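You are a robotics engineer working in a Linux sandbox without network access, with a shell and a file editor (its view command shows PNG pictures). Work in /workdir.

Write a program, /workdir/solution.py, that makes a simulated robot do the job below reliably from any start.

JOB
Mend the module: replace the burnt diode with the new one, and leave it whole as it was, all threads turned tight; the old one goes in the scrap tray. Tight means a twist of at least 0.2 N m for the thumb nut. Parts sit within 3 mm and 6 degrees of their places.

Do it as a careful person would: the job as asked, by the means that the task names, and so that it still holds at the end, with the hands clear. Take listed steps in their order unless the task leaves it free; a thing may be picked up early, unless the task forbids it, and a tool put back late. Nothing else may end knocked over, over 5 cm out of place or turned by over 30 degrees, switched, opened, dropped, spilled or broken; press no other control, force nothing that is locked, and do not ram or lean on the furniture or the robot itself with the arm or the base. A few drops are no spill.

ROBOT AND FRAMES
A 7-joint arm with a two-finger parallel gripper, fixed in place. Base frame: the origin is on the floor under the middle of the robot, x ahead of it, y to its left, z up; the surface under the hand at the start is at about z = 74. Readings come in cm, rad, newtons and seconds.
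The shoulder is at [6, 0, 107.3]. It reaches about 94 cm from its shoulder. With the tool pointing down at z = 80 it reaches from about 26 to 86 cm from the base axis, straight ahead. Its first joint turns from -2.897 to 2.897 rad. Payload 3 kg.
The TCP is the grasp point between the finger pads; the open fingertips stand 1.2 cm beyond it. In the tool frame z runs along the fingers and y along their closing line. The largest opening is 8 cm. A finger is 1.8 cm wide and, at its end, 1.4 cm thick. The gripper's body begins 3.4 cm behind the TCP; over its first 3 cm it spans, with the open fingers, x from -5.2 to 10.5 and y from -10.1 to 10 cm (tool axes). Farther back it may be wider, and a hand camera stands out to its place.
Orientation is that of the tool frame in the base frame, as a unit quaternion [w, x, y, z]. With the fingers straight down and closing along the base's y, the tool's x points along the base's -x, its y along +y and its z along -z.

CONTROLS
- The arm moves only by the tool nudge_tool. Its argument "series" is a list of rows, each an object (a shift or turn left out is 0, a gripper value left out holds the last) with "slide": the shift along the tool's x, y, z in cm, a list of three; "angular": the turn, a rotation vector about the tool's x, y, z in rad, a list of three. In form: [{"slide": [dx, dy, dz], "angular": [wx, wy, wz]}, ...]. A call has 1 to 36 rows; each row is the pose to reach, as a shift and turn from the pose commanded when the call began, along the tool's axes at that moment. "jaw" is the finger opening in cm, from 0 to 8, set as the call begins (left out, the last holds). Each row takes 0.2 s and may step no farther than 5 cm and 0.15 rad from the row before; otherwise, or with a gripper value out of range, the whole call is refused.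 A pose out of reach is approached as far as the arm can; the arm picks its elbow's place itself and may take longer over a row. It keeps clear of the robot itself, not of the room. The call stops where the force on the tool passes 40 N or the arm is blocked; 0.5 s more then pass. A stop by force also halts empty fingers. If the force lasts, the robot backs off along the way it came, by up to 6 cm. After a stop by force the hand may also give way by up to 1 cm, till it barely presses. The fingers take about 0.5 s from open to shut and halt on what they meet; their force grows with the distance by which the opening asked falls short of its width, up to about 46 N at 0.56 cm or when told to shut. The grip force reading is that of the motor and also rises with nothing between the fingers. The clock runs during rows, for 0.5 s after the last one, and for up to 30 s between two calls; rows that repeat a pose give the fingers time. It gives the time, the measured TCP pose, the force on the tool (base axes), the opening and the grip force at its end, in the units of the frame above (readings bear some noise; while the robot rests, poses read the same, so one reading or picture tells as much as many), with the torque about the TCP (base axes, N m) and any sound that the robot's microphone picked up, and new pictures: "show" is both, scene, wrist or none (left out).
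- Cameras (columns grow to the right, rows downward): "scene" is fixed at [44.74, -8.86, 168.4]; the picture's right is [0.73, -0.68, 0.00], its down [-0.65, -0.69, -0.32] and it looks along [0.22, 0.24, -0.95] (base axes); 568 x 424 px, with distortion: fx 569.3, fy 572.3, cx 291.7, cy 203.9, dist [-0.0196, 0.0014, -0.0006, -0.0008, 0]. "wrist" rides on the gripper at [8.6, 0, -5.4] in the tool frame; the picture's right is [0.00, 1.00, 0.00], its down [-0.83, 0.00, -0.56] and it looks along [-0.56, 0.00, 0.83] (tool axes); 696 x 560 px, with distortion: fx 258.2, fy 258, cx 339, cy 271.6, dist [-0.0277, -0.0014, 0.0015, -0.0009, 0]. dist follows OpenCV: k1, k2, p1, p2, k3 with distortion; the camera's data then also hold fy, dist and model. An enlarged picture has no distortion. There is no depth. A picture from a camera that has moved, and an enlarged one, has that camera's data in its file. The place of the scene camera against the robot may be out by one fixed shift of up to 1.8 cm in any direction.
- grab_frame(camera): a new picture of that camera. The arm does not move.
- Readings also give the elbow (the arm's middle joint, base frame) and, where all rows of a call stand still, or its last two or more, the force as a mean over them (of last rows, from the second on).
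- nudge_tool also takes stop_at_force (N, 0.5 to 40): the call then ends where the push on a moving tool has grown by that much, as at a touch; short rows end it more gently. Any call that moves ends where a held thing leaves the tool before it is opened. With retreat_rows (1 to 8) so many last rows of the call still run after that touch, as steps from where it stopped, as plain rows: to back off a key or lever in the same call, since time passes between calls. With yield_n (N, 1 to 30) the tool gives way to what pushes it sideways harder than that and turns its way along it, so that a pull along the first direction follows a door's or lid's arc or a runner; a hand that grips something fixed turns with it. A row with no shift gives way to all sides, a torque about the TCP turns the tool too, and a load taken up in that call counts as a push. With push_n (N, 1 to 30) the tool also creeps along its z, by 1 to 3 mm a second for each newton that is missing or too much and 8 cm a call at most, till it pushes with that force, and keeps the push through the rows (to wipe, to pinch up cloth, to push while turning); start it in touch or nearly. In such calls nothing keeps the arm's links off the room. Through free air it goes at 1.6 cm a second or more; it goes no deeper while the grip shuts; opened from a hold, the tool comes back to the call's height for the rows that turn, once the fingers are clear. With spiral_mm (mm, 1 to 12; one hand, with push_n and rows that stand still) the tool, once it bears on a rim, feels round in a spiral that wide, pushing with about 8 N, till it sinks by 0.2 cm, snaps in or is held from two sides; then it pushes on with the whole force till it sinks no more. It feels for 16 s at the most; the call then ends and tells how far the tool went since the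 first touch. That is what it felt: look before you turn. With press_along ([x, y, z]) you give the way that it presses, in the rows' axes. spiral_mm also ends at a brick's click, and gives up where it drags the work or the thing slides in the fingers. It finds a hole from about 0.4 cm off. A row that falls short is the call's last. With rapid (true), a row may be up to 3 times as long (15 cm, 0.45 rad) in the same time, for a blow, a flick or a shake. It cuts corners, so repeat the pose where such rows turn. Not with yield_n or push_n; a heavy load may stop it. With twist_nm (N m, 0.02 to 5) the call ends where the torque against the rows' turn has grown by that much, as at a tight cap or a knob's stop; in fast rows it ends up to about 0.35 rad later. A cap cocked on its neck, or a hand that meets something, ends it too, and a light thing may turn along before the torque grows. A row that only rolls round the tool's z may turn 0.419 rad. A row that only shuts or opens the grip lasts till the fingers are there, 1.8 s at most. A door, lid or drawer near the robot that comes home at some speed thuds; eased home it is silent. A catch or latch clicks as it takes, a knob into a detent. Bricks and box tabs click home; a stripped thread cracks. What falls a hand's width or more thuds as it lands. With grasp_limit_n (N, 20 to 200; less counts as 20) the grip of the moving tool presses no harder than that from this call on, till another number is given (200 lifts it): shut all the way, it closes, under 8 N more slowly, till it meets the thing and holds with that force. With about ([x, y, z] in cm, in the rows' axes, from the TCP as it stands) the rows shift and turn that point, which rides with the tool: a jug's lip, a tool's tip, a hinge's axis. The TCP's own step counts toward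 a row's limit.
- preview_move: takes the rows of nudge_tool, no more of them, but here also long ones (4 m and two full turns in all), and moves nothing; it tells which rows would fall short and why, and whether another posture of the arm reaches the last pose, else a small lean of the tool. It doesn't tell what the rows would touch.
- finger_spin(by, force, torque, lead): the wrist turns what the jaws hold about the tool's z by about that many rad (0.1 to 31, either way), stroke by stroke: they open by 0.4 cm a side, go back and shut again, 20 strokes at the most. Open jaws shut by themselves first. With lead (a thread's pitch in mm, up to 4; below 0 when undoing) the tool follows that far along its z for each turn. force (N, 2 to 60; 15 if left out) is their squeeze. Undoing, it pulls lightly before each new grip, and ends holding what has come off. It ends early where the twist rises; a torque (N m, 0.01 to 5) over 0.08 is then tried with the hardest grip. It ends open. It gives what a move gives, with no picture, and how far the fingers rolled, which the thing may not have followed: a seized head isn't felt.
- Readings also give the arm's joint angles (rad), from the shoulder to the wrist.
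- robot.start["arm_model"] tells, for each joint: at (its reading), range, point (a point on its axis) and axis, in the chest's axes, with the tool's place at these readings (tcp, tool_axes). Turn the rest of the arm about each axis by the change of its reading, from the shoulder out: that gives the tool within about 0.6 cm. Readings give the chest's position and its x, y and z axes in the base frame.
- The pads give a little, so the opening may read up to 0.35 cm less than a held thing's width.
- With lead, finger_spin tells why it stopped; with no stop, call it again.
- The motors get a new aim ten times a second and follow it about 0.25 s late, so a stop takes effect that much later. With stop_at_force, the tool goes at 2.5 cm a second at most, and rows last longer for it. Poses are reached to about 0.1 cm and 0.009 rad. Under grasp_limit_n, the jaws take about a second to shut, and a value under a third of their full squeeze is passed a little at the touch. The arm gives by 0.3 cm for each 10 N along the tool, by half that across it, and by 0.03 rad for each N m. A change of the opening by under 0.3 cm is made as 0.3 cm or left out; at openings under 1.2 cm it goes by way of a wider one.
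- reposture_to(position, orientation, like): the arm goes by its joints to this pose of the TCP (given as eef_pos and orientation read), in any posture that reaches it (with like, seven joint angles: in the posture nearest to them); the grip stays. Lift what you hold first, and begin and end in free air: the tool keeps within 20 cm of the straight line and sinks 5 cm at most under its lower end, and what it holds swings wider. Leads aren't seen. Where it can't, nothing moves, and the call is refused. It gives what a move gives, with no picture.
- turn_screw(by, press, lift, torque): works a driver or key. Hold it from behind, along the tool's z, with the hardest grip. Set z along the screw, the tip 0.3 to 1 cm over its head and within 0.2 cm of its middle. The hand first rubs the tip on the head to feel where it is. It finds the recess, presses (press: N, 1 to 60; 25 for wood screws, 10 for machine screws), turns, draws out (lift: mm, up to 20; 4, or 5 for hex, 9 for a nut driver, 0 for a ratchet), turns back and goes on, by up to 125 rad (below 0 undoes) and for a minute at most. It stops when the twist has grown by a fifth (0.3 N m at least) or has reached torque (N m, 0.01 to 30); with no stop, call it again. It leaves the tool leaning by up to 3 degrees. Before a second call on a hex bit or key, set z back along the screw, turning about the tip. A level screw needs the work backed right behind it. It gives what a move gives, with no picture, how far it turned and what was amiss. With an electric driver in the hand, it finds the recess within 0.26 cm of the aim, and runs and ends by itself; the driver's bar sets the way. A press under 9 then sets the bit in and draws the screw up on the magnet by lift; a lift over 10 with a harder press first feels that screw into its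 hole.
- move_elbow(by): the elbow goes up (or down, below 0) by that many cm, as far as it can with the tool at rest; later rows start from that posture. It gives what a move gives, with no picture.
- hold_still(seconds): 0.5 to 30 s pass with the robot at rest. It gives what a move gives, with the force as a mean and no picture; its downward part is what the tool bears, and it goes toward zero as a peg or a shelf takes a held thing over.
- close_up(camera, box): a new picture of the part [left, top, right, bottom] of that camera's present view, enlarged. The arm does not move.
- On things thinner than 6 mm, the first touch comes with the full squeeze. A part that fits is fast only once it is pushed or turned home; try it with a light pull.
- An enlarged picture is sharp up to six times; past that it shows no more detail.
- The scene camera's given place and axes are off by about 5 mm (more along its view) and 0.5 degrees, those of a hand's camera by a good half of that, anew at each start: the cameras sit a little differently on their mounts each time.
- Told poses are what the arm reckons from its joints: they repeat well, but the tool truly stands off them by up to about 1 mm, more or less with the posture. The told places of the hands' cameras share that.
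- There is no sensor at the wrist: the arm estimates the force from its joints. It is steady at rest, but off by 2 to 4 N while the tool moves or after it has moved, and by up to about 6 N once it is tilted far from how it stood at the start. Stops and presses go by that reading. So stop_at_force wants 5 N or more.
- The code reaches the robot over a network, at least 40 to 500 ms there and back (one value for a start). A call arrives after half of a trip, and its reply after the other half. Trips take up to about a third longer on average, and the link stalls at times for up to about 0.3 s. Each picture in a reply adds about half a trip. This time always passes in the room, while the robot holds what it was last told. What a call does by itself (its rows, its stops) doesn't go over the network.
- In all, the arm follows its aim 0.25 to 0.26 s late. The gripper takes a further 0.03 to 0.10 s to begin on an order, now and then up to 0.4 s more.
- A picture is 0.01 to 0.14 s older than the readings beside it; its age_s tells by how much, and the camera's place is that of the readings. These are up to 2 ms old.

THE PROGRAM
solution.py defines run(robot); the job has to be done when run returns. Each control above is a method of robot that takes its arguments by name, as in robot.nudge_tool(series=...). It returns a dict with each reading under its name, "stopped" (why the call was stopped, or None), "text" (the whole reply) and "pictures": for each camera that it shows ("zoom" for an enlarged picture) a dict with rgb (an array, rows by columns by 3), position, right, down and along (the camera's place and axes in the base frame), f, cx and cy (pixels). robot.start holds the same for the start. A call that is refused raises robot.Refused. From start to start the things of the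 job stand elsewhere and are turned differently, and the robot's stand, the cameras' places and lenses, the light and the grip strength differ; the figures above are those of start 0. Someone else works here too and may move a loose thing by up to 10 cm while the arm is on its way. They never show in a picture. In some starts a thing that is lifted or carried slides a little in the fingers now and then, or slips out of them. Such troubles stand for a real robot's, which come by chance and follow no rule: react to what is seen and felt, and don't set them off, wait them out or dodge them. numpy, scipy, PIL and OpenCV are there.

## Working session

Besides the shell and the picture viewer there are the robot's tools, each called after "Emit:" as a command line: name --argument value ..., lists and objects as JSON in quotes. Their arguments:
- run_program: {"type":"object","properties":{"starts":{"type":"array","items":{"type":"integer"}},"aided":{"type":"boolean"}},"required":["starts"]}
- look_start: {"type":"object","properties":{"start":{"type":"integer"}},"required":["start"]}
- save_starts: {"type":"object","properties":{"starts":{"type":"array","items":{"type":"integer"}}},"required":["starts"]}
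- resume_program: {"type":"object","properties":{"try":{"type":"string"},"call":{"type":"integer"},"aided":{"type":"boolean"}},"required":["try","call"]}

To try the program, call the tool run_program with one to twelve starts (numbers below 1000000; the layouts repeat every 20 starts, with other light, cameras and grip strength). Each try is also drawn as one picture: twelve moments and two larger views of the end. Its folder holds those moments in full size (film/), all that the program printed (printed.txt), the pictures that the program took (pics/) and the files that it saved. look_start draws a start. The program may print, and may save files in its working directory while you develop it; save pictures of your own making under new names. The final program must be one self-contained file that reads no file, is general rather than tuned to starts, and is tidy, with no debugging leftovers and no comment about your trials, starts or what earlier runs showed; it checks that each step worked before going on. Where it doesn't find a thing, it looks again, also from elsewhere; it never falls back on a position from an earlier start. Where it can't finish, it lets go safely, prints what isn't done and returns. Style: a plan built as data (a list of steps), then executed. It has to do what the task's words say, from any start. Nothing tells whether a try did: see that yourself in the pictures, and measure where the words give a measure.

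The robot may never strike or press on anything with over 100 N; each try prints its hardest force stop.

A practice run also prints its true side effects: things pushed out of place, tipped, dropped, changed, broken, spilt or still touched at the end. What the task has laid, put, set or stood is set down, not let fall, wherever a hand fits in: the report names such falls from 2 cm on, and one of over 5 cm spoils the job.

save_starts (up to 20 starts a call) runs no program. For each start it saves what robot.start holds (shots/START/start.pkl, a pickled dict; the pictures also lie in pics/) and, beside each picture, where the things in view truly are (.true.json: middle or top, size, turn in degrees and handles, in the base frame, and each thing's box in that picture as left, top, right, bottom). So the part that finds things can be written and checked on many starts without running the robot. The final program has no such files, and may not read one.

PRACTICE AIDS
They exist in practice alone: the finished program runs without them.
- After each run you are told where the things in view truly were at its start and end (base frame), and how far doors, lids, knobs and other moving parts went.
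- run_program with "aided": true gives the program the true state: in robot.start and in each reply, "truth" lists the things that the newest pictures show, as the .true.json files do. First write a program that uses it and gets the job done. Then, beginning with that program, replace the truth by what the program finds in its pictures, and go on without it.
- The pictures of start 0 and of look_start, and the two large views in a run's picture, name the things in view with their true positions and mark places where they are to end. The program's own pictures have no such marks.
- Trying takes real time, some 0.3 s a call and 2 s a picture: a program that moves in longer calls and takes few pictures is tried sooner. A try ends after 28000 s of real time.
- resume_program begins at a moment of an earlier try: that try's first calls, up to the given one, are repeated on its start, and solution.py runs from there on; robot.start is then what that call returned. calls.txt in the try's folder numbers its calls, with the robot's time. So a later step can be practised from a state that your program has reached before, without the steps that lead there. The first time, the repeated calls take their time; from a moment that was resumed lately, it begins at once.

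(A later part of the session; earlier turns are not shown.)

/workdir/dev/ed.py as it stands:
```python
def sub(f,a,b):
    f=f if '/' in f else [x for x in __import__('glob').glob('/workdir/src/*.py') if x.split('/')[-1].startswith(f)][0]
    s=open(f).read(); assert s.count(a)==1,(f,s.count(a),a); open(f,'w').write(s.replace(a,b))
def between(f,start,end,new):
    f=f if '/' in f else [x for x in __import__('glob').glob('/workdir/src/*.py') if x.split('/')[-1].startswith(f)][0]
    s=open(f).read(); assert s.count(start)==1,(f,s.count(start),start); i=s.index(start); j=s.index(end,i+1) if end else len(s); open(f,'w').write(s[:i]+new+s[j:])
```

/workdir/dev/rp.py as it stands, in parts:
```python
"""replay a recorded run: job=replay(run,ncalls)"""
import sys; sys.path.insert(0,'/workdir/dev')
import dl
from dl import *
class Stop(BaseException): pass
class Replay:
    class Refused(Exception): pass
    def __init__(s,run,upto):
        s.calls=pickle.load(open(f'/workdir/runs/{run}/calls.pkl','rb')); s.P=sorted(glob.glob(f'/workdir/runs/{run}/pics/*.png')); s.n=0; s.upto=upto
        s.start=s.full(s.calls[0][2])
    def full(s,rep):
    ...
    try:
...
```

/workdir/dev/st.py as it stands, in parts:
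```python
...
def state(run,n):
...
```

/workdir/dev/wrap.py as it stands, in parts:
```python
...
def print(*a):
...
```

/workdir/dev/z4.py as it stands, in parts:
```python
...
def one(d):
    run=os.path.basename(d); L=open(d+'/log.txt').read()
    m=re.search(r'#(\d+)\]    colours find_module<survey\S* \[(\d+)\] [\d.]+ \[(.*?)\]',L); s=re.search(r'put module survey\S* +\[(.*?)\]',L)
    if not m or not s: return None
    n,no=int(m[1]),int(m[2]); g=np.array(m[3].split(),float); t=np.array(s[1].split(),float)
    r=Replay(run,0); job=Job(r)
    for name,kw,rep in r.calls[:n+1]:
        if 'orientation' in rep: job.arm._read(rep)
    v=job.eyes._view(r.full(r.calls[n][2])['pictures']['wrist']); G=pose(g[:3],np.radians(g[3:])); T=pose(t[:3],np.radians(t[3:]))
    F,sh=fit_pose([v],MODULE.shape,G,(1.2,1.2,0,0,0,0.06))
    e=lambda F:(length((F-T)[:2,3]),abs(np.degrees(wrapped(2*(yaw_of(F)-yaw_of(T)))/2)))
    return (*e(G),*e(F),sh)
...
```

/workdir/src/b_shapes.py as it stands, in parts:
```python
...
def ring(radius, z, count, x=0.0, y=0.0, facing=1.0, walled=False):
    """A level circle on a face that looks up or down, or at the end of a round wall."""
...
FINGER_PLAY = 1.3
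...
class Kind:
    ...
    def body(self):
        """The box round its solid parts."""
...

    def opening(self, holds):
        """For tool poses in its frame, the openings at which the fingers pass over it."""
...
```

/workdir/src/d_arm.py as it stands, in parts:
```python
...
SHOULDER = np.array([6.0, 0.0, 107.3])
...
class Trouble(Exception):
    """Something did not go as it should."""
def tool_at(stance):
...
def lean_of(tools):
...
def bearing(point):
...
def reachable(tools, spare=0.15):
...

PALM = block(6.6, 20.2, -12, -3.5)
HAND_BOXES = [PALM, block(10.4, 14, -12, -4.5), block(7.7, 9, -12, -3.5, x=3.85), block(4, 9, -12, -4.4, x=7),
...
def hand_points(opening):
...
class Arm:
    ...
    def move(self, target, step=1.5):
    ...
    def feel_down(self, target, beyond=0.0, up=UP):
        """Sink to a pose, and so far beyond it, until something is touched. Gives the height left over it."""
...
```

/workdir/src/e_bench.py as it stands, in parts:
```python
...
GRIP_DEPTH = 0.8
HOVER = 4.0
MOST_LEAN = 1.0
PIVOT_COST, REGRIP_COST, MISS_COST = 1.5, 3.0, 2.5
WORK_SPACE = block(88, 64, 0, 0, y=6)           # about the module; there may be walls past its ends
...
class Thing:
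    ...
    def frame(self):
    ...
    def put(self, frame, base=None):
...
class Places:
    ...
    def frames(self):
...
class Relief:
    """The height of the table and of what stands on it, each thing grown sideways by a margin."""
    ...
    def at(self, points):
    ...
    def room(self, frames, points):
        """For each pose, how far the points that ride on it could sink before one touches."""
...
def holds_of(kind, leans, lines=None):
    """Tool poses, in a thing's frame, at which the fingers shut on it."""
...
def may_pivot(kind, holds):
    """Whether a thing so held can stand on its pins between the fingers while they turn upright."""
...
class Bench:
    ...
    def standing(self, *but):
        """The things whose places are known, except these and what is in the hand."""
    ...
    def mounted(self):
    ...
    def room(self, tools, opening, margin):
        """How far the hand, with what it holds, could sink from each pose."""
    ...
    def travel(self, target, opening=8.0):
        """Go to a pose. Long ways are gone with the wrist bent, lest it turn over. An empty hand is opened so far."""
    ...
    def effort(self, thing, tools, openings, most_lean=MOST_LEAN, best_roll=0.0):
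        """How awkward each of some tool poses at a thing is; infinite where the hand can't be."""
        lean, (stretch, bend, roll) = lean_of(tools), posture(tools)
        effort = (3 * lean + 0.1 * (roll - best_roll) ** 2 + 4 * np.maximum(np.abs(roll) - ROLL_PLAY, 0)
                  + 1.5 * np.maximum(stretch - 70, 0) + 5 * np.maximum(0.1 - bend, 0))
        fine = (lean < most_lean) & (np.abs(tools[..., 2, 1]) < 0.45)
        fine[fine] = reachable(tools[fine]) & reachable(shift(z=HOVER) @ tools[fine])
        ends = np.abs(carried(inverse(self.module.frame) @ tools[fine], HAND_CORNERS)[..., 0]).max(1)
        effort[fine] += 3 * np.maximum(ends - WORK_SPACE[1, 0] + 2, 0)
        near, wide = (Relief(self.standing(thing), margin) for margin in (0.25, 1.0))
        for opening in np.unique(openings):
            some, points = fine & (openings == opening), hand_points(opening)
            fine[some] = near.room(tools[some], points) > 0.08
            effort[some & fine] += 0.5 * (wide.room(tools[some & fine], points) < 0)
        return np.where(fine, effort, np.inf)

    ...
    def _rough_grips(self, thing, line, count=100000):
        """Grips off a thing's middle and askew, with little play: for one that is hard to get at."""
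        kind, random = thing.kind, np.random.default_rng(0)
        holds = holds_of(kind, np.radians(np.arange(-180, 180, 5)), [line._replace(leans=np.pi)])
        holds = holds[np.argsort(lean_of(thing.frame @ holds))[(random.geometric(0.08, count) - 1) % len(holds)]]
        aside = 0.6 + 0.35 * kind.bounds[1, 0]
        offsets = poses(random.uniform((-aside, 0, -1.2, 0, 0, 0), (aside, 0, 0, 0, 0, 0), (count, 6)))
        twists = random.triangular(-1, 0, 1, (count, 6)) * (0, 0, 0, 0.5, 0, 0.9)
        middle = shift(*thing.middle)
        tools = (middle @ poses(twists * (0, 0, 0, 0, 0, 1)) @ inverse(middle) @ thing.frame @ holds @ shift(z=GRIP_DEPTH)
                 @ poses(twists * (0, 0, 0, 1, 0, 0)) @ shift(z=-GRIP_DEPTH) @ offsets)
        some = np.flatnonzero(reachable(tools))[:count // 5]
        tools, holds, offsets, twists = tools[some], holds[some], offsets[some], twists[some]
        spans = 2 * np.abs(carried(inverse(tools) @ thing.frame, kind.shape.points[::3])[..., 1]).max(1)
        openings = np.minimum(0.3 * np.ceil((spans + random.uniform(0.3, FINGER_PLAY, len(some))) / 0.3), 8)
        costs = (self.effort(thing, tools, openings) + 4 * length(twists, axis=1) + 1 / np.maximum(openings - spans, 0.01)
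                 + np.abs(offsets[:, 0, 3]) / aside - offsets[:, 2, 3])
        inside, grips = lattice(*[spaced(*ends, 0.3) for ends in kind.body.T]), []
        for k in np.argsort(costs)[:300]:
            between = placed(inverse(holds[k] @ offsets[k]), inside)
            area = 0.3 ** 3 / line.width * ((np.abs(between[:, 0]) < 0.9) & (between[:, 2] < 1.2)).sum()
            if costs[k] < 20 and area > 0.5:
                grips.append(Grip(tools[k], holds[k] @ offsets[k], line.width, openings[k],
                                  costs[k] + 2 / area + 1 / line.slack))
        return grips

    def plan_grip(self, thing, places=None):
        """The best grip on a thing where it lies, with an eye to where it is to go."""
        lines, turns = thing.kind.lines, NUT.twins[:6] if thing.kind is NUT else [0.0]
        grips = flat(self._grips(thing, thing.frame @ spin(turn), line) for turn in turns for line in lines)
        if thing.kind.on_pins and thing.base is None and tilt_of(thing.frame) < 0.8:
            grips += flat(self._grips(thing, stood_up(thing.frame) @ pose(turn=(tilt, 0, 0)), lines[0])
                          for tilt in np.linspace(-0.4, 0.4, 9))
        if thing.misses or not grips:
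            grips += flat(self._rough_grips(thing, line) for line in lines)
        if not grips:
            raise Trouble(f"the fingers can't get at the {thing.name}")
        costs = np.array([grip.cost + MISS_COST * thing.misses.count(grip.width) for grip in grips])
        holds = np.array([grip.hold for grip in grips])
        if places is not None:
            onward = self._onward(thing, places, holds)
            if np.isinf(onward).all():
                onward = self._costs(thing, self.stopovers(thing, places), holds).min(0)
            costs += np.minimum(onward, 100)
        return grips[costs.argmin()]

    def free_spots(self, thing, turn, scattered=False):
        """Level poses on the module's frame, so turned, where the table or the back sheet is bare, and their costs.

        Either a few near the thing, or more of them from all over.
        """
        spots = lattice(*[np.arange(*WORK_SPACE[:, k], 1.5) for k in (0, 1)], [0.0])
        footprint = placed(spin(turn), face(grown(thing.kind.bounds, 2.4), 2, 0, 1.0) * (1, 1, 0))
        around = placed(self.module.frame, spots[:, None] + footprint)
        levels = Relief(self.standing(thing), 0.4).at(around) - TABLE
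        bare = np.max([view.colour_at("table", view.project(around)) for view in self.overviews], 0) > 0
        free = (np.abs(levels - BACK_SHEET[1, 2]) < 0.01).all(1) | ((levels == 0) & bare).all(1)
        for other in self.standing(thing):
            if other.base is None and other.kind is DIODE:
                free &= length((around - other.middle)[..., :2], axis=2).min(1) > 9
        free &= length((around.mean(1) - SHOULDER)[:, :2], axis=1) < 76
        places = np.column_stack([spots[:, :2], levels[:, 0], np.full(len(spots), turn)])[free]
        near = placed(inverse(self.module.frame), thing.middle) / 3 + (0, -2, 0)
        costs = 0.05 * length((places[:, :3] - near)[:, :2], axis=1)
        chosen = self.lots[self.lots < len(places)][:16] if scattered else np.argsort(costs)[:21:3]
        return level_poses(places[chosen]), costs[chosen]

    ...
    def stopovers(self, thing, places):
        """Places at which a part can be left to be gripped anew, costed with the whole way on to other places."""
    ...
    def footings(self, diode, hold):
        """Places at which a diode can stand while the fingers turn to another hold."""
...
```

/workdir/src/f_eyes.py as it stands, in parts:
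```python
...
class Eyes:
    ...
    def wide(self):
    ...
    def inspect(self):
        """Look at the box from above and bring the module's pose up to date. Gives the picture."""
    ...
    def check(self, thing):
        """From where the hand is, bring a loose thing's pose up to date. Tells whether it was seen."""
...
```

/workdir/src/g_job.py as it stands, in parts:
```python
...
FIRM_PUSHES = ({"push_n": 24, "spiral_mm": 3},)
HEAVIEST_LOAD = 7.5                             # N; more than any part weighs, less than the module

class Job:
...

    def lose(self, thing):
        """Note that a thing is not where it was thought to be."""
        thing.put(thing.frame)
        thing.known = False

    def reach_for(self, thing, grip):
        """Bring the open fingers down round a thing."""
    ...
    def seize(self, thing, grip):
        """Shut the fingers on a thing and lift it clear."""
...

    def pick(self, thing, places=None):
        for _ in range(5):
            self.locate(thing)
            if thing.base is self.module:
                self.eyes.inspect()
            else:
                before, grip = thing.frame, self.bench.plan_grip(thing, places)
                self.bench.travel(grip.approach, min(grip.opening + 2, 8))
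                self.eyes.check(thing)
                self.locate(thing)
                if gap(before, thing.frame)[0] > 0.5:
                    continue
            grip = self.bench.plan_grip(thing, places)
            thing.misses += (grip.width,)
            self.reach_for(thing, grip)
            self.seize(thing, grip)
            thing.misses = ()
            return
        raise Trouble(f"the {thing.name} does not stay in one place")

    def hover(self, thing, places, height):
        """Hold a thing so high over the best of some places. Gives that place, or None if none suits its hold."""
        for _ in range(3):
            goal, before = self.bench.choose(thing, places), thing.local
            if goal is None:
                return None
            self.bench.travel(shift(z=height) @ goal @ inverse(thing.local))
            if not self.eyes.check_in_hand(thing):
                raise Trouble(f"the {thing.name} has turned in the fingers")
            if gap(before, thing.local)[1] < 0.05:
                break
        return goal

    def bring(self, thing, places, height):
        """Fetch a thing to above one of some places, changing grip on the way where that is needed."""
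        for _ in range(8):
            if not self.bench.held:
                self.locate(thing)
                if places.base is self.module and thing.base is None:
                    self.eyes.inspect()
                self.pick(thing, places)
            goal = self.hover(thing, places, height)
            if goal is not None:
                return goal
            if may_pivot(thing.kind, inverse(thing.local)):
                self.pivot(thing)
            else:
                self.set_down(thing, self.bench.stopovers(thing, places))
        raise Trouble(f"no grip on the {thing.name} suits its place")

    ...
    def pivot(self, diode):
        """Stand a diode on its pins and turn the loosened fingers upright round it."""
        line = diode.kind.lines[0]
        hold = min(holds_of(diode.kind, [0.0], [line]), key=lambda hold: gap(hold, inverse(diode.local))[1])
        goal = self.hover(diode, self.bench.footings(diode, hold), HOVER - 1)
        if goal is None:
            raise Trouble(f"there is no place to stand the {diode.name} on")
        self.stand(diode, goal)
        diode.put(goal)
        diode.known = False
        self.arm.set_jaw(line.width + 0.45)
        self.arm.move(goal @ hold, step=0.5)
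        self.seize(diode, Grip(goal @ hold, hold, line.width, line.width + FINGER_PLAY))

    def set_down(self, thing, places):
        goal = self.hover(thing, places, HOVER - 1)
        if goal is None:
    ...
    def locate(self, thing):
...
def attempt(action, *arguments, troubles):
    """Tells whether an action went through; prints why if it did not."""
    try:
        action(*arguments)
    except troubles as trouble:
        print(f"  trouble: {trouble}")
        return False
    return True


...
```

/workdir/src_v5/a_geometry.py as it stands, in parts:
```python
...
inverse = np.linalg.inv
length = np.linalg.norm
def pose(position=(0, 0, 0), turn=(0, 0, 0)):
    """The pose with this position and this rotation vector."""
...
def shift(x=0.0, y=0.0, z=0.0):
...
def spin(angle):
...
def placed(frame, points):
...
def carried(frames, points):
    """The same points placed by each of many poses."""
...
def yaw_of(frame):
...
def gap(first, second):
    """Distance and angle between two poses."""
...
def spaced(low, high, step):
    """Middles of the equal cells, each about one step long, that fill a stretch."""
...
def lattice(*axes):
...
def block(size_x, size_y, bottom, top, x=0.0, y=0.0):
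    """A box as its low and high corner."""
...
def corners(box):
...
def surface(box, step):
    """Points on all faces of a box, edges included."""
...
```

View /workdir/dev/t.png

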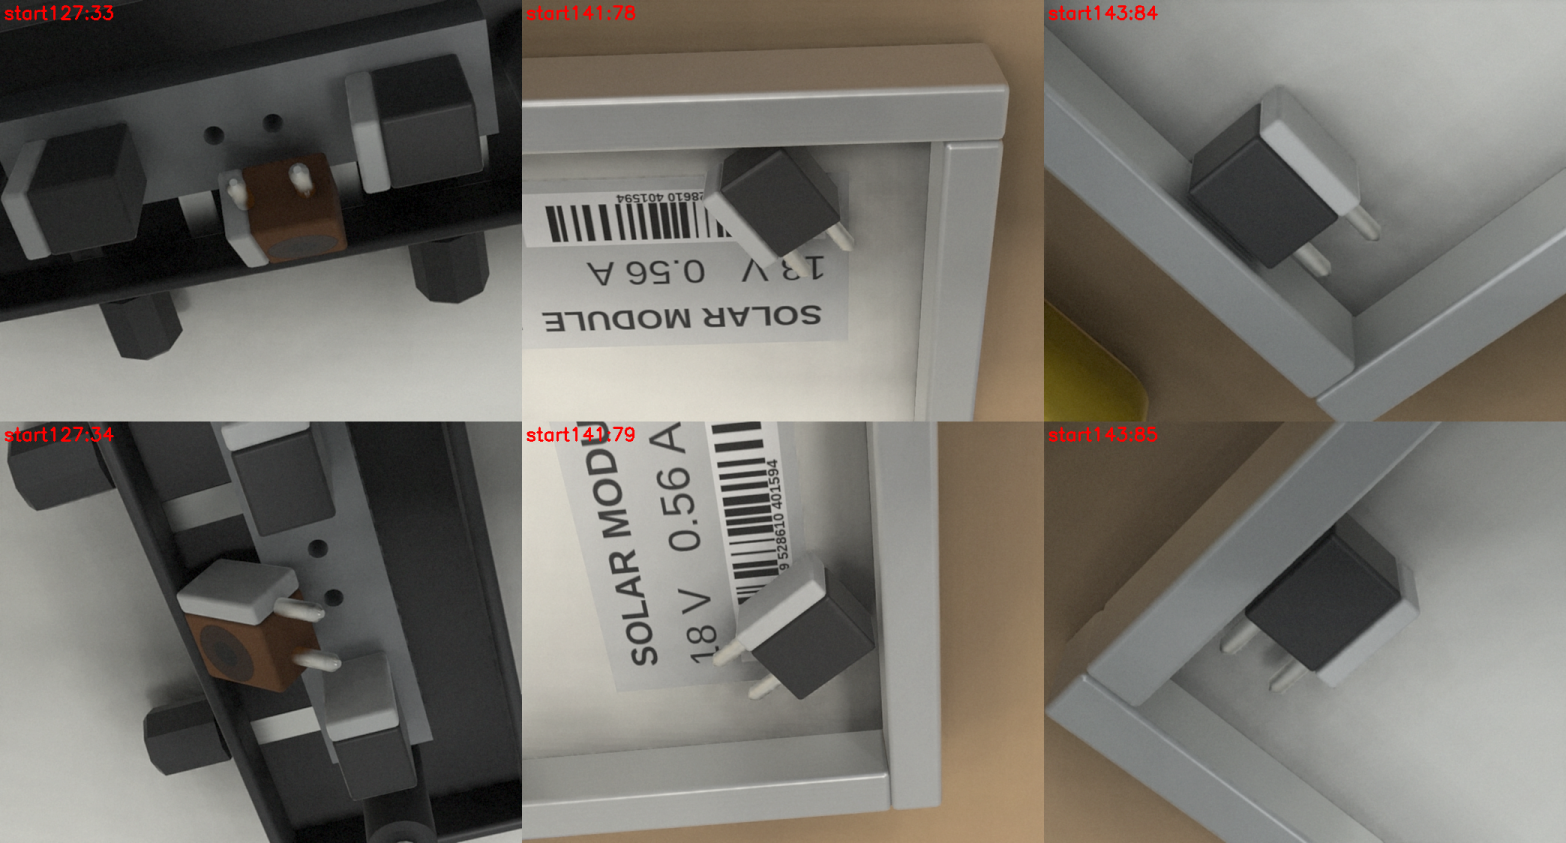

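```bash
cd /workdir; for s in 140 141 142 143 146; do echo == $s; sed -n '/plug in the new/,/put the heat sink back/p' runs/042_start$s/log.txt | grep "trouble\|DROP\|put new diode \(note\|seize\|leave\|pivot\)" | sed 's/  */ /g' | cut -c1-135 | head -22; done
```

```text
== 140
[ 119.9 #63] put new diode note<_identify<find [ 70.39 41.13 74. -0. 0. -135.09] err [-0.11 0.03 0.05] yaw -0.1 tilt 0
[ 392.5 #170] !!!! DROP burnt diode [63.06 10.06 79.1 ]
[ 394.6 #172] >>>> trouble: induced drop
[ 475.3 #212] put new diode seize<pick<bring hand [ 70.38 41.14 74. 0.15 -0. -135.44] err [-0.02 -0.06 -0.05] yaw 0.6 tilt 0
[ 478.8 #214] !!!! DROP new diode [69.74 35.92 81.19]
[ 481.1 #216] >>>> trouble: induced drop
[ 500.0 #226] put new diode note<_identify<find [ 69.91 35.85 74.6 -47.33 95.78 -95.78] err [-0.12 0.03 0. ] yaw 0.6 tilt 90
[ 537.4 #234] put new diode seize<pick<bring hand [ 69.89 35.82 74.61 -47.04 94.93 -93.16] err [-0.01 0.03 0. ] yaw -0.5 tilt 90
[ 552.7 #239] put new diode leave<set_down<bring [ 62.36 24.61 75.2 -6.89 124. -124. ] err [-0.09 0.17 -0. ] yaw -0.6 tilt 91
[ 576.9 #249] put new diode seize<pick<bring hand [ 62.36 24.46 75.2 -8.53 123.13 -123.01] err [-0.05 0.03 -0. ] yaw 1.0 tilt 90
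[ 593.3 #255] put new diode leave<set_down<bring [ 48.33 42.15 76.7 -36.89 -176.18 -0. ] err [-0.07 -0.15 -0.15] yaw -0.7 tilt 160
[ 611.7 #265] put new diode note<_identify<find [ 48.11 41.95 76.7 -36.02 -176.36 0. ] err [-0.09 0.05 0.05] yaw 0.9 tilt 180
[ 641.2 #273] put new diode seize<pick<bring hand [ 48.1 41.96 76.7 -37.98 -175.88 -0.51] err [-0.1 0.07 0.05] yaw -0.4 tilt 180
[ 655.9 #278] put new diode leave<set_down<bring [ 43.68 34.31 74.9 41.86 82.76 -41.86] err [-0.12 0.13 -0.4 ] yaw 164.6 tilt 111
[ 674.5 #288] put new diode note<_identify<find [ 43.63 34.49 74.9 43.4 82.21 -43.4 ] err [-0.1 0.07 0. ] yaw 93.6 tilt 90
[ 695.4 #298] put new diode seize<pick<bring hand [ 43.63 34.46 74.89 41.75 82.63 -42.2 ] err [-0.07 0.07 -0. ] yaw 43.4 tilt 90
[ 697.2 #299] >>>> trouble: there is no place to stand the new diode on
[ 705.4 #303] >>>> trouble: there is no place to stand the new diode on
[ 714.7 #308] put new diode leave<set_down<put_aside [ 65.95 19.45 75.5 -73.94 66.16 73.94] err [ 0. -0.01 -0. ] yaw -156.0 tilt 89
[ 730.0 #318] put new diode seize<pick<bring hand [ 65.93 19.48 75.49 -74.86 65.31 74.95] err [-0.05 0.02 -0. ] yaw -160.7 tilt 90
[ 731.8 #319] >>>> trouble: there is no place to stand the new diode on
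[ 736.7 #323] >>>> trouble: there is no place to stand the new diode on
== 141
[ 41.4 #26] put new diode note<_identify<find [ 1.07 63.23 74. -0. -0. -70.94] err [ 0.17 -0.07 0.05] yaw 0.1 tilt 0
[ 252.7 #90] !!!! DROP second nut [36.48 57.18 84.75]
[ 255.0 #92] >>>> trouble: induced drop
[ 322.7 #124] >>>> trouble: it slipped out of the fingers
[ 421.7 #176] !!!! DROP burnt diode [33.59 59.08 81.46]
[ 424.0 #178] >>>> trouble: induced drop
[ 546.6 #234] put new diode seize<pick<bring hand [ 1.07 63.26 74. 0.12 0. -71.04] err [ 0.07 -0.04 -0.05] yaw 1.0 tilt 0
[ 549.3 #236] !!!! DROP new diode [ 1.12 63.3 79.26]
[ 551.6 #238] >>>> trouble: induced drop
[ 570.6 #248] put new diode note<_identify<find [ 0.98 63.28 74.59 78.83 -55.62 -55.59] err [ 0.1 -0.05 -0.04] yaw 0.6 tilt 90
[ 597.5 #256] put new diode seize<pick<bring hand [ 0.91 63.23 74.59 79.08 -55.58 -55.51] err [ 0.03 -0. -0.05] yaw 0.8 tilt 90
[ 620.5 #264] put new diode leave<set_down<bring [ 5.81 67.58 74.6 40.63 101.82 101.82] err [-0.06 -0.24 -0.1 ] yaw -2.5 tilt 92
[ 648.3 #274] put new diode seize<pick<bring hand [ 5.96 67.86 74.6 40.17 102.26 102.64] err [0.07 0.05 0. ] yaw -0.6 tilt 90
[ 669.3 #282] put new diode leave<set_down<bring [ 20.08 63. 77.3 -167.18 66.72 0. ] err [-0.12 -0.3 -0.15] yaw 0.5 tilt 151
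[ 688.9 #292] put new diode note<_identify<find [ 19.84 62.71 77.3 166.91 -67.38 0. ] err [ 0.14 -0.09 0.05] yaw 0.0 tilt 180
[ 713.6 #300] put new diode seize<pick<bring hand [ 19.95 62.76 77.3 -166.66 67.66 0.3 ] err [ 0.15 -0.13 -0.05] yaw -0.2 tilt 180
[ 721.7 #302] >>>> trouble: it slipped out of the fingers
[ 743.5 #312] put new diode note<_identify<find [17.76 62.75 75.2 89.8 -7.07 -7.07] err [ 0.15 -0.08 -0. ] yaw -1.0 tilt 90
[ 748.5 #314] >>>> trouble: the fingers can't get at the new diode
[ 756.5 #318] >>>> trouble: the fingers can't get at the new diode
[ 764.3 #322] >>>> trouble: the fingers can't get at the new diode
[ 772.3 #326] >>>> trouble: the fingers can't get at the new diode
== 142
[ 42.0 #26] put new diode note<_identify<find [ 17.41 71.75 74. 0. 0. -32.83] err [0.01 0.05 0.05] yaw 0.2 tilt 0
[ 323.4 #131] >>>> trouble: it slipped out of the fingers
[ 407.6 #171] put new diode seize<pick<bring hand [ 17.42 71.82 74. 0.12 0.23 -33.35] err [ 0.03 0.02 -0.05] yaw -0.4 tilt 0
[ 410.8 #173] !!!! DROP new diode [17.85 71.45 79.62]
[ 413.1 #175] >>>> trouble: induced drop
[ 433.8 #185] put new diode note<_identify<find [ 18.07 71.6 74.6 -86.98 27.21 -27.21] err [0.04 0.01 0. ] yaw -0.7 tilt 90
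[ 459.4 #193] put new diode seize<pick<bring hand [ 18.14 71.52 74.6 -87.41 25.28 -25.48] err [-0.03 -0.04 -0. ] yaw 1.6 tilt 90
[ 478.0 #199] put new diode leave<set_down<bring [ 4.9 69.87 76.7 73.5 164.31 0. ] err [-0.1 -0.03 -0.15] yaw 0.8 tilt 161
[ 502.1 #210] put new diode note<_identify<find [ 4.58 69.6 76.7 73.88 164.14 0. ] err [ 0.08 -0. 0.05] yaw 0.5 tilt 180
[ 529.7 #218] put new diode seize<pick<bring hand [ 4.6 69.58 76.7 -74.62 -163.59 -0.49] err [-0. -0.01 -0.05] yaw -0.0 tilt 180
[ 545.9 #223] put new diode leave<set_down<bring [ 11.23 63.49 74.9 102.92 39.32 -102.92] err [ 0.12 0.09 -0.4 ] yaw 76.7 tilt 112
[ 565.8 #233] put new diode note<_identify<find [ 11.37 63.6 74.9 103.23 38.94 -103.23] err [0.06 0.01 0. ] yaw -64.6 tilt 90
[ 585.4 #242] put new diode seize<pick<bring hand [ 11.34 63.63 74.9 102.91 39.22 -102.81] err [0.03 0.02 0. ] yaw 77.9 tilt 90
[ 587.2 #243] >>>> trouble: there is no place to stand the new diode on
[ 606.1 #252] put new diode pivot<bring<seat [ 2.74 69.92 74. 0. 0. 131.89] err [ 0.04 -0.08 -0.05] yaw 0.9 tilt 0
[ 610.9 #255] put new diode seize<pivot<bring hand [ 2.72 69.91 74. 0.14 0.14 131.95] err [ 0.03 -0.09 -0.05] yaw -0.1 tilt 1
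== 143
[ 53.4 #30] put new diode note<_identify<find [ 29.74 72.58 73.95 -0.09 -0.13 157.85] err [ 0.03 0.08 -0. ] yaw -1.1 tilt 0
[ 275.4 #102] !!!! DROP lid [38.61 43.32 80.73]
[ 277.8 #104] >>>> trouble: induced drop
[ 385.0 #156] !!!! DROP burnt diode [38.64 43.27 82.99]
[ 387.4 #158] >>>> trouble: induced drop
[ 480.8 #198] put new diode seize<pick<bring hand [ 29.79 72.52 73.95 -0.16 0. 158.44] err [ 0.09 0.02 -0.1 ] yaw -0.6 tilt 0
[ 484.2 #200] !!!! DROP new diode [30.55 70.95 79.59]
[ 486.7 #202] >>>> trouble: induced drop
[ 505.6 #212] put new diode note<_identify<find [ 31.53 72.93 74.6 38.47 -103.62 -103.62] err [ 0.05 -0.04 0. ] yaw -0.3 tilt 90
[ 530.8 #220] put new diode seize<pick<bring hand [ 31.65 72.95 74.6 38.19 -103.92 -103.87] err [ 0.17 -0.02 -0. ] yaw -0.7 tilt 90
[ 546.5 #225] put new diode leave<set_down<bring [ 32.49 54.86 77.3 70.02 -165.82 -0. ] err [-0.11 0.16 -0.15] yaw -0.2 tilt 160
[ 568.9 #235] put new diode note<_identify<find [ 32.26 55.14 77.3 -70.87 165.46 0. ] err [0.06 0.04 0.05] yaw 0.4 tilt 180
[ 596.1 #243] put new diode seize<pick<bring hand [ 32.28 55.13 77.3 -70.07 165.64 -0.13] err [ 0.19 -0.07 -0.05] yaw -0.1 tilt 180
[ 607.6 #245] >>>> trouble: it slipped out of the fingers
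[ 630.3 #255] put new diode note<_identify<find [ 30.01 53.95 75.2 84.22 -37.51 -37.51] err [ 0.11 0.05 -0. ] yaw -2.0 tilt 90
[ 652.6 #263] put new diode seize<pick<bring hand [ 30.03 53.97 75.2 84.71 -36.59 -36.78] err [0.15 0.05 0. ] yaw -0.9 tilt 89
[ 669.4 #268] put new diode leave<set_down<bring [ 51.07 39.56 75.2 85.1 -34.56 -34.56] err [ 0.03 -0.01 -0. ] yaw -0.2 tilt 89
[ 700.4 #279] put new diode seize<pick<bring hand [ 51.06 39.58 75.2 85.06 -33.76 -33.59] err [ 0.04 -0.11 -0.1 ] yaw 0.9 tilt 90
[ 718.6 #285] put new diode leave<set_down<bring [ 50.72 39.19 77.3 67.72 166.77 0. ] err [ 0.22 -0.01 -0.15] yaw -0.2 tilt 160
[ 743.8 #296] put new diode note<_identify<find [ 50.98 39.51 77.3 67.56 166.84 -0. ] err [0.08 0.01 0.05] yaw -0.1 tilt 180
[ 773.7 #305] put new diode seize<pick<bring hand [ 50.98 39.56 77.3 67.9 166.52 -0.09] err [ 0.08 0.06 -0.05] yaw -0.4 tilt 180
[ 782.9 #307] >>>> trouble: it slipped out of the fingers
== 146
[ 47.6 #26] put new diode note<_identify<find [ 24.18 80.46 74.02 -0.86 -1.72 155.58] err [-0.04 0.04 0.07] yaw -1.4 tilt 0
[ 140.3 #52] !!!! DROP first nut [38.51 60.66 84.6 ]
[ 142.9 #54] >>>> trouble: induced drop
[ 293.6 #106] >>>> trouble: it slipped out of the fingers
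[ 431.1 #171] !!!! DROP burnt diode [42.86 57.48 83.48]
[ 433.5 #173] >>>> trouble: induced drop
[ 534.4 #213] put new diode seize<pick<bring hand [ 24.12 80.4 74.01 -3.3 -15.83 156.61] err [0.02 0.05 0.03] yaw 0.3 tilt 10
[ 537.9 #215] !!!! DROP new diode [24.38 79.58 80.1 ]
[ 540.7 #217] >>>> trouble: induced drop
[ 561.7 #227] put new diode note<_identify<find [22.74 78.55 74.6 47.16 95.95 95.95] err [0. 0.08 0. ] yaw -0.3 tilt 90
[ 604.1 #236] put new diode seize<pick<bring hand [22.72 78.55 74.59 47.43 95.54 96.43] err [-0.01 -0.03 -0. ] yaw -0.4 tilt 90
[ 620.8 #241] put new diode leave<set_down<bring [ 13.64 61.54 76.7 -71.49 -165.19 -0. ] err [ 0.04 0.14 -0.15] yaw 0.2 tilt 159
[ 647.6 #252] put new diode note<_identify<find [ 11.47 59.42 74.6 42.66 100.06 100.06] err [-0.05 0.05 0. ] yaw -0.2 tilt 90
[ 675.2 #260] put new diode seize<pick<bring hand [ 11.48 59.41 74.59 43.01 99.49 100.03] err [-0.04 0.04 -0. ] yaw 0.4 tilt 90
[ 695.1 #266] put new diode leave<set_down<bring [ 10.75 71.2 76.7 165.18 -71.52 0. ] err [-0.15 -0.1 -0.15] yaw 0.2 tilt 159
[ 720.9 #277] put new diode note<_identify<find [ 10.11 70.69 76.7 165.16 -71.57 0. ] err [ 0.01 -0.01 0.05] yaw 0.1 tilt 180
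[ 749.7 #285] put new diode seize<pick<bring hand [ 10.1 70.66 76.7 165.08 -71.5 -0.1 ] err [-0. -0.04 0.05] yaw 0.2 tilt 180
[ 766.2 #290] put new diode leave<set_down<bring [ 11.7 61.1 74.9 -120.31 -13.87 -120.31] err [ 0.01 0.01 -0.4 ] yaw -90.6 tilt 112
[ 791.2 #300] put new diode note<_identify<find [ 11.65 61.1 74.9 -119.88 -14.64 -119.88] err [-0.04 0.02 0. ] yaw -88.4 tilt 90
[ 812.2 #308] put new diode seize<pick<bring hand [ 11.64 61.11 74.91 -120.02 -14.28 -119.63] err [-0.05 0.03 0. ] yaw 65.9 tilt 90
[ 814.2 #309] >>>> trouble: there is no place to stand the new diode on
[ 834.6 #317] put new diode pivot<bring<seat [ 8.48 66.99 74. 0. 0. -46.81] err [ 0.28 -0.31 0.05] yaw 0.2 tilt 0
```

```bash
cd /workdir/dev; export OMP_NUM_THREADS=1 OPENBLAS_NUM_THREADS=1; cat > z5.py <<'E'
from st import *
for run,n in (('042_start140',299),('042_start142',243),('042_start146',309)):
    job=state(run,n); b=job.bench; t=b['new diode']; H=inverse(t.local)
    print(run,'lean of hold',np.degrees(lean_of(H)),H[:3,3],H[:3,0], 'tool lean',np.degrees(lean_of(job.arm.frame)))
    line=t.kind.lines[0]
    hold=min(holds_of(t.kind,[0.0],[line]),key=lambda h:gap(h,H)[1])
    P=b.footings(t,hold); T=P.frames@H
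    print(' places',len(T),'upright ok',np.isfinite(P.costs).sum(),'reach',(reachable(T)&reachable(shift(z=4)@T)).sum())
    r=Relief(b.standing(t),0.25).room(T,hand_points(t.kind.opening(H))); print(' room max',r.max(),(r>0.08).sum(),'both',((r>0.08)&reachable(T)&reachable(shift(z=4)@T)&np.isfinite(P.costs)).sum())
    print(' spots',P.local[::12,:3,3].round(0).tolist())
E
python z5.py
```

```text
042_start140 lean of hold 40.00000000000003 [-1.2   0.    2.54] [-0.77  0.   -0.64] tool lean 50.05788311411767
 places 192 upright ok 178 reach 135
 room max 0.01441961262153768 0 both 0
 spots [[-36.0, -16.0, 0.0], [-35.0, -5.0, 0.0], [-22.0, 12.0, 0.0], [-35.0, -6.0, 0.0], [-32.0, 1.0, 0.0], [42.0, -12.0, 0.0], [37.0, -17.0, 0.0], [25.0, -11.0, 0.0], [42.0, 4.0, 0.0], [22.0, -10.0, 0.0], [38.0, -20.0, 0.0], [25.0, -20.0, 0.0], [43.0, -24.0, 0.0], [12.0, 7.0, 1.0], [36.0, -17.0, 0.0], [-10.0, 16.0, 0.0]]
042_start142 lean of hold 40.00000000000003 [-0.89 -0.    2.59] [-0.77 -0.   -0.64] tool lean 49.98082978310665
 places 192 upright ok 186 reach 129
 room max 0.0640631659651234 0 both 0
 spots [[-30.0, -11.0, 0.0], [-28.0, -10.0, 0.0], [36.0, -12.0, 0.0], [-28.0, -11.0, 0.0], [-22.0, -10.0, 0.0], [43.0, 6.0, 0.0], [42.0, -6.0, 0.0], [43.0, -4.0, 0.0], [40.0, -6.0, 0.0], [38.0, -14.0, 0.0], [38.0, 7.0, 0.0], [-30.0, -6.0, 0.0], [31.0, -11.0, 0.0], [43.0, 1.0, 0.0], [-29.0, -5.0, 0.0], [38.0, 10.0, 0.0]]
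042_start146 lean of hold 40.000000000000014 [ 0.89 -0.    2.56] [ 0.77 -0.   -0.64] tool lean 50.156297781276194
 places 192 upright ok 184 reach 120
 room max 0.03379388757451807 0 both 0
 spots [[-29.0, -11.0, 0.0], [-26.0, -6.0, 0.0], [37.0, -8.0, 0.0], [-26.0, -8.0, 0.0], [-22.0, -4.0, 0.0], [43.0, -14.0, 0.0], [40.0, -6.0, 0.0], [42.0, -6.0, 0.0], [-29.0, -6.0, 0.0], [32.0, -11.0, 0.0], [-26.0, -18.0, 0.0], [42.0, -4.0, 0.0], [43.0, -10.0, 0.0], [-24.0, -17.0, 0.0], [-24.0, -12.0, 0.0], [37.0, -5.0, 0.0]]
```

```bash
cd /workdir/dev; export OMP_NUM_THREADS=1 OPENBLAS_NUM_THREADS=1; grep -n "fit _identify\|put burnt" ../runs/042_start127/log.txt | cut -c1-170 | tail -9; cat > z6.py <<'E'
from st import *
job=state('042_start127',143); b=job.bench; t=b['burnt diode']
L=inverse(b.module.frame)@t.frame; print(L, placed(L,(0,0,1.8)))
for x in b.mounted(): print(x.name,x.local[:3,3])
R=Relief(b.standing(t),0.25); yaw=yaw_of(b.module.frame); c=placed(L,(0,0,1.8))
for head in (np.pi/2,):
 for lean in (0,0.3,0.5,-0.3,-0.5):
  for dy in (0,0.3,0.6,0.9):
    T=b.module.frame@pose((c[0],c[1]+np.sign(c[1])*dy,3.6),(lean,0,0))@tool_at([0,0,0,head,0,0])
    print(lean,dy,[round(R.room(T[None],hand_points(o))[0],2) for o in (2.2,2.6,3.1)],reachable(T[None]))
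E
python z6.py
```

```text
40:[  35.1 #26] fit _identify<find<locate pic [16, 17] share 0.76 change [ 0.03  0.02 -0.02  0.32 -0.41  0.56] 0.1s
178:[ 300.9 #129]   put burnt diode seize<pick<bring hand [ 60.9   19.3   75.1   -0.    -0.13 -92.59] err [ 0.   -0.1  -0.05] yaw -0.6 tilt 0
184:[ 304.0 #132]   put burnt diode lose<recover<attempt  [ 60.85  19.35  77.19  -0.    -0.13 -92.75] err [-1.26 -0.35  1.84] yaw -0.8 tilt 129
192:[ 324.0 #142] fit _identify<find<locate pic [33, 34] share 0.81 change [-0.02 -0.01  0.04  1.11  2.4   1.82] 0.1s
193:[ 324.0 #142] fit _identify<find<locate pic [33, 34] share 0.91 change [-0.04  0.02  0.01  0.89  2.33  1.82] 0.1s
194:[ 324.0 #142] fit _identify<find<locate pic [33, 34] share 0.73 change [-0.03 -0.02  0.06  0.95  2.48  2.05] 0.1s
195:[ 324.0 #142] fit _identify<find<locate pic [33, 34] share 0.32 change [-0.04 -0.01 -0.02  0.75  2.44 -0.16] 0.1s
196:[ 324.0 #142] fit _identify<find<locate pic [33, 34] share 0.39 change [ 0.07  0.18 -0.    0.    0.   -0.67] 0.1s
197:[ 324.0 #142]   put burnt diode note<_identify<find  [ 63.68  19.58  75.2   38.9  -39.48 -86.65] err [ 0.55 -0.09 -0.63] yaw -0.7 tilt 129
[[ 1.    0.01  0.01 -0.4 ]
 [-0.    0.65 -0.76  2.77]
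 [-0.02  0.76  0.65  1.2 ]
 [ 0.    0.    0.    1.  ]] [-0.38  1.4   2.36]
sound diode [-2.7  0.   1.1]
other sound diode [2.7 0.  1.1]
0 0 [np.float64(-1.4), np.float64(-1.4), np.float64(-1.4)] [ True]
0 0.3 [np.float64(-1.4), np.float64(-1.4), np.float64(-1.4)] [ True]
0 0.6 [np.float64(-1.4), np.float64(0.23), np.float64(-1.4)] [ True]
0 0.9 [np.float64(0.23), np.float64(0.23), np.float64(0.23)] [ True]
0.3 0 [np.float64(-1.61), np.float64(-1.61), np.float64(-1.85)] [ True]
0.3 0.3 [np.float64(-0.85), np.float64(-0.85), np.float64(-0.85)] [ True]
0.3 0.6 [np.float64(-0.73), np.float64(-0.73), np.float64(-0.73)] [ True]
0.3 0.9 [np.float64(-0.73), np.float64(-0.73), np.float64(-0.73)] [ True]
0.5 0 [np.float64(-1.12), np.float64(-1.12), np.float64(-2.13)] [ True]
0.5 0.3 [np.float64(-1.12), np.float64(-1.12), np.float64(-1.6)] [ True]
0.5 0.6 [np.float64(-1.12), np.float64(-1.12), np.float64(-1.12)] [ True]
0.5 0.9 [np.float64(-1.12), np.float64(-1.12), np.float64(-1.12)] [ True]
-0.3 0 [np.float64(-1.26), np.float64(-1.26), np.float64(-1.26)] [ True]
-0.3 0.3 [np.float64(-1.26), np.float64(-1.26), np.float64(-1.26)] [ True]
-0.3 0.6 [np.float64(-1.08), np.float64(-1.08), np.float64(-1.08)] [ True]
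-0.3 0.9 [np.float64(-1.08), np.float64(-1.08), np.float64(-1.08)] [ True]
-0.5 0 [np.float64(-1.4), np.float64(-1.4), np.float64(-1.4)] [ True]
-0.5 0.3 [np.float64(-1.11), np.float64(-1.11), np.float64(-1.11)] [ True]
-0.5 0.6 [np.float64(-0.82), np.float64(-0.82), np.float64(-0.82)] [ True]
-0.5 0.9 [np.float64(-0.82), np.float64(-0.82), np.float64(-0.82)] [ True]
```

```bash
cd /workdir; sed -n '/^def likeness/,$p' src/c_vision.py | head -90
```

```text
def likeness(clues, shape, frames, width, most=np.inf):
    """Edges and colours together, judged by so many points at most."""
    return np.concatenate([edge_score(clues, shape, some, width, most) + 0.3 * colour_score(clues, shape, some, most / 2)
                           for some in np.split(frames, range(2000, len(frames), 2000))])


def best_apart(kind, frames, scores, count):
    """Of many poses of a thing, the best few that differ from each other."""
    frames = frames[np.argsort(-scores)[:3000]]
    marks = carried(frames, np.diag(kind.bounds[1] * (kind is not NUT, 0, 1)))
    chosen, left = [], np.ones(len(frames), bool)
    while left.any() and len(chosen) < count:
        chosen.append(left.argmax())
        left &= length(marks - marks[chosen[-1]], axis=2).max(1) > 1.0
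    return frames[chosen]


def breed(kind, frames, score):
    """From many poses of a thing, work towards the few that score best. Gives them, the best first."""
    random, size, centre = np.random.default_rng(0), np.ptp(kind.bounds, axis=0), shift(*kind.bounds.mean(0))
    spread = np.array([0.7, 0.7, 0.7, *1.75 / np.hypot(np.roll(size, 1), np.roll(size, 2))])
    step = 0.25 + 0.025 * size[0]
    tilts = random.normal(0, 2 * step, (len(frames), 6)) * spread * (0, 0, 0, 1, 1, 1)
    frames = np.vstack([frames, frames @ centre @ poses(tilts) @ inverse(centre)])
    frames = best_apart(kind, frames, score(frames, step, 80), 60)
    for count in (40, 30, 20, 12, 8, 6, 5, 4):
        changes = random.normal(0, step, (100, 6)) * spread * (random.random((100, 6)) < 0.6)
        trials = frames[:, None] @ centre @ poses(np.vstack([np.zeros(6), changes])) @ inverse(centre)
        scores = score(trials.reshape(-1, 4, 4), 0.7 * step, 150).reshape(len(frames), -1)
        frames = best_apart(kind, trials[np.arange(len(trials)), scores.argmax(1)], scores.max(1), count)
        step *= 0.75
    return frames


def search_colours(views, shape, place, spread, lying=np.eye(4), trials=1000):
    """The best level pose within a spread of a place (both x, y, z, yaw), and its score."""
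    random = np.random.default_rng(0)
    spread = np.array(spread, float)
    places = place + random.uniform(-1, 1, (trials, 4)) * spread
    for step in 0.15 * 0.5 ** np.arange(5):
        scores = colour_score(views, shape, level_poses(places) @ lying)
        best = places[np.argsort(-scores)[:10]]
        places = np.vstack([best, np.repeat(best, 15, 0) + random.normal(0, step, (150, 4)) * spread])
    return level_poses(best[:1])[0] @ lying, scores.max()
```

```bash
cd /workdir/dev; export OMP_NUM_THREADS=1 OPENBLAS_NUM_THREADS=1; cat > z6.py <<'E'
from st import *
job=state('042_start127',143); b=job.bench; t=b['burnt diode']
eff=b.effort
def e(thing,tools,openings,*a):
    r=eff(thing,tools,openings,*a); ok=np.isfinite(r); print('effort',len(r),ok.sum(),np.sort(r[ok])[:3])
    if ok.any():
        inside=lattice(*[spaced(*ends,0.1) for ends in t.kind.body.T])
        A=[]
        for T in tools[ok]:
            p=placed(inverse(T)@t.frame,inside); m=(np.abs(p[:,0])<0.9)&(p[:,2]<1.2); A.append(m.sum()*1e-3/1.8)
        print('  area max',max(A))
    return r
b.effort=e
for line in t.kind.lines: print(line,len(b._rough_grips(t,line)))
E
python z6.py
```

```text
effort 20000 0 []
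Line(width=1.2, height=2.0, angle=1.5707963267948966, roll=0.0, leans=3.141592653589793, slack=0.6) 0
effort 20000 120 [0.644 0.645 0.656]
  area max 0.5355555555555556
Line(width=1.8, height=1.6, angle=0.0, roll=0.0, leans=3.141592653589793, slack=0.6) 0
effort 20000 0 []
Line(width=2.7, height=1.35, angle=1.5707963267948966, roll=1.5707963267948966, leans=0.1, slack=0.15) 0
effort 20000 0 []
Line(width=2.7, height=1.35, angle=1.5707963267948966, roll=-1.5707963267948966, leans=0.1, slack=0.15) 0
```

```bash
cd /workdir; cp -r src src_v6; cd dev; export OMP_NUM_THREADS=1 OPENBLAS_NUM_THREADS=1; PYTHONPATH=$PYTHONPATH:. python - <<'E'
from ed import *
sub('e_','''            fine[some] = near.room(tools[some], points) > 0.08
            effort[some & fine] += 0.5 * (wide.room(tools[some & fine], points) < 0)
''','''            room = near.room(tools[some], points)
            fine[some] = room > 0.08
            effort[some] += 3 * np.maximum(0.3 - room, 0)
            effort[some & fine] += 0.5 * (wide.room(tools[some & fine], points) < 0)
''')
sub('e_','if costs[k] < 20 and area > 0.5:','if costs[k] < 20 and area > 0.3:')
sub('e_','''        """The best grip on a thing where it lies, with an eye to where it is to go."""''','''        """The best grip on a thing where it lies, with an eye to where it is to go; or None."""''')
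sub('e_','''            raise Trouble(f"the fingers can't get at the {thing.name}")
''','''            return None
''')
sub('e_','''    def free_spots(self, thing, turn, scattered=False):''','''    def plan_drag(self, thing):
        """A pose with the shut fingers on top of a thing and the way that draws it into the open; or None."""
        body = placed(thing.frame, surface(thing.kind.body, 0.4))
        top, floor = np.array([*body.mean(0)[:2], body[:, 2].max()]), body[:, 2].min() + 0.3
        ways = np.array([point for point, *_ in ring(DRAG, 0, 16)])
        costs = 0.05 * length(top + ways - SHOULDER, axis=1)
        for share, margin, weight in ((0.2, 0, 10), (0.5, 0, 10), (1, 2, 2)):
            costs += weight * (Relief(self.standing(thing), margin).at(body + share * ways[:, None]) > floor).mean(1)
        way, outward = ways[costs.argmin()], placed(spin(bearing(top)), (0, -1, 0))[:2]
        choices = lattice(spaced(0, 2 * np.pi, 0.2), (0, 0.3, 0.6, 0.9), *np.outer(FINGERTIPS[1, :2], (-1, -0.5, 0, 0.5, 1)))
        tools = np.array([tool_at([*top, heading, *lean * outward]) @ shift(x, y, -FINGERTIPS[1, 2])
                          for heading, lean, x, y in choices])
        costs = self.effort(thing, tools, 0) + self.effort(thing, shift(*way) @ tools, 0) + length(choices[:, 2:], axis=1)
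        costs[carried(tools, corners(FINGERTIPS))[..., 2].min(1) < top[2] - 0.1] = np.inf
        return (tools[costs.argmin()], way) if np.isfinite(costs).any() else None

    def free_spots(self, thing, turn, scattered=False):''')
sub('e_','''        chosen = self.lots[self.lots < len(places)][:16] if scattered else np.argsort(costs)[:21:3]
''','''        costs += 1.5 * scattered * (places[:, 2] > 0)
        chosen = self.lots[self.lots < len(places)][:16] if scattered else np.argsort(costs)[:21:3]
''')
sub('e_','''HOVER = 4.0
''','''HOVER = 4.0
DRAG = 3.5
''')
sub('d_','''PALM = block(''','''FINGERTIPS = block(1.8, 2.8, 0, 1.2)            # when shut
PALM = block(''')
between('g_','''    def pick(self, thing, places=None):''','''    def hover(''','''    def drag(self, thing):
        """Draw a thing into the open under the shut fingertips."""
        thing.misses = ()
        plan = self.bench.plan_drag(thing)
        if plan is None:
            self.lose(thing)
            raise Trouble(f"the fingers can't get at the {thing.name}")
        tool, way = plan
        self.bench.travel(shift(z=HOVER) @ tool, 0)
        self.arm.feel_down(tool, beyond=0.5)
        self.arm.move(shift(z=-DRAG_PRESS) @ self.arm.aim)
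        self.lose(thing, way)
        self.arm.move(shift(*way) @ self.arm.aim, step=0.4)
        self.arm.move(shift(z=HOVER) @ self.arm.aim)

    def grip_for(self, thing, places):
        """Look at a thing from close by and choose a grip. None if it has to be looked for again."""
        if thing.base is self.module:
            self.eyes.inspect()
            return self.bench.plan_grip(thing, places)
        before, grip = thing.frame, self.bench.plan_grip(thing, places)
        if grip is None or len(thing.misses) > 2:
            self.drag(thing)
            return None
        self.bench.travel(grip.approach, min(grip.opening + 2, 8))
        self.eyes.check(thing)
        self.locate(thing)
        return self.bench.plan_grip(thing, places) if gap(before, thing.frame)[0] < 0.5 else None

    def pick(self, thing, places=None):
        for _ in range(5):
            self.locate(thing)
            grip = self.grip_for(thing, places)
            if grip:
                thing.misses += (grip.width,)
                self.reach_for(thing, grip)
                self.seize(thing, grip)
                thing.misses = ()
                return
        raise Trouble(f"there is no good grip on the {thing.name}")

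''')
sub('g_','''    def lose(self, thing):
        """Note that a thing is not where it was thought to be."""
        thing.put(thing.frame)
''','''    def lose(self, thing, way=(0, 0, 0)):
        """Note that a thing is not where it was thought to be, and which way it may have gone."""
        thing.put(shift(*way) @ thing.frame)
''')
sub('g_','''HEAVIEST_LOAD =''','''DRAG_PRESS = 0.2                                # about 7 N
HEAVIEST_LOAD =''')
sub('g_','''            if may_pivot(thing.kind, inverse(thing.local)):
                self.pivot(thing)
            else:
                self.set_down(thing, self.bench.stopovers(thing, places))
''','''            if not (may_pivot(thing.kind, inverse(thing.local)) and self.pivot(thing)):
                self.set_down(thing, self.bench.stopovers(thing, places))
''')
sub('g_','''round it."""
        line = diode''','''round it, if there is a place for that."""
        line = diode''')
sub('g_','''            raise Trouble(f"there is no place to stand the {diode.name} on")
''','''            return False
''')
sub('g_','''line.width + FINGER_PLAY))

    def set_down''','''line.width + FINGER_PLAY))
        return True

    def set_down''')
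E
cat > z7.py <<'E'
from st import *
import time
for run,n,name in (('042_start127',143,'burnt diode'),('042_start141',313,'new diode'),('042_start143',322,'new diode')):
    job=state(run,n); b=job.bench; t=b[name]; M=inverse(b.module.frame)
    t0=time.time(); g=b.plan_grip(t); print(run,'grip',g and (g.cost,g.width,g.opening,(M@g.tool)[:3,3]),round(time.time()-t0,1))
    t0=time.time(); p=b.plan_drag(t); print('  thing',placed(M@t.frame,(0,0,1.8)),'drag',p and ((M@p[0])[:3,3],lean_of(p[0]),yaw_of(M@p[0]),M[:3,:3]@p[1]),round(time.time()-t0,1))
job=state('039_start132',210); b=job.bench; t=b['new diode']; print(t.middle,b.plan_grip(t)); p=b.plan_drag(t); print(p and (p[0][:3,3],lean_of(p[0]),p[1]))
E
python z7.py
```

```text
042_start127 grip (np.float64(9.109255583546375), 1.8, np.float64(3.0), array([-0.348,  2.055,  3.644])) 1.5
  thing [-0.384  1.397  2.363] drag (array([-0.384,  1.397,  4.602]), np.float64(0.0), np.float64(-0.004559381869745447), array([ 0.84 , -3.398,  0.   ])) 0.2
042_start141 grip (np.float64(11.83573497006979), 1.8, np.float64(3.5999999999999996), array([-12.59,  -9.3 ,   2.77])) 2.5
  thing [-13.    -9.76   1.2 ] drag (array([-13.14,  -9.33,   2.99]), np.float64(1.4901161193847656e-08), np.float64(-1.2673457677715345), array([2.02, 2.86, 0.  ])) 0.2
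042_start143 grip (np.float64(17.238270594355278), 2.7, np.float64(4.5), array([15.01,  7.92,  2.78])) 2.1
  thing [15.    7.85  1.2 ] drag (array([14.56,  7.86,  2.99]), np.float64(0.0), np.float64(-0.03943071976966242), array([-1.99, -2.88,  0.  ])) 0.2
[85.36 35.22 74.6 ] Grip(tool=array([[ 0.64,  0.13,  0.76, 84.15],
       [ 0.09, -0.99,  0.1 , 35.07],
       [ 0.77,  0.  , -0.64, 75.88],
       [ 0.  ,  0.  ,  0.  ,  1.  ]]), hold=array([[ 0.  , -1.  , -0.  ,  0.  ],
       [ 0.77,  0.  , -0.64,  1.28],
       [ 0.64,  0.  ,  0.77,  0.78],
       [ 0.  ,  0.  ,  0.  ,  1.  ]]), width=1.8, opening=np.float64(3.9), cost=np.float64(15.438636985645358))
None
```

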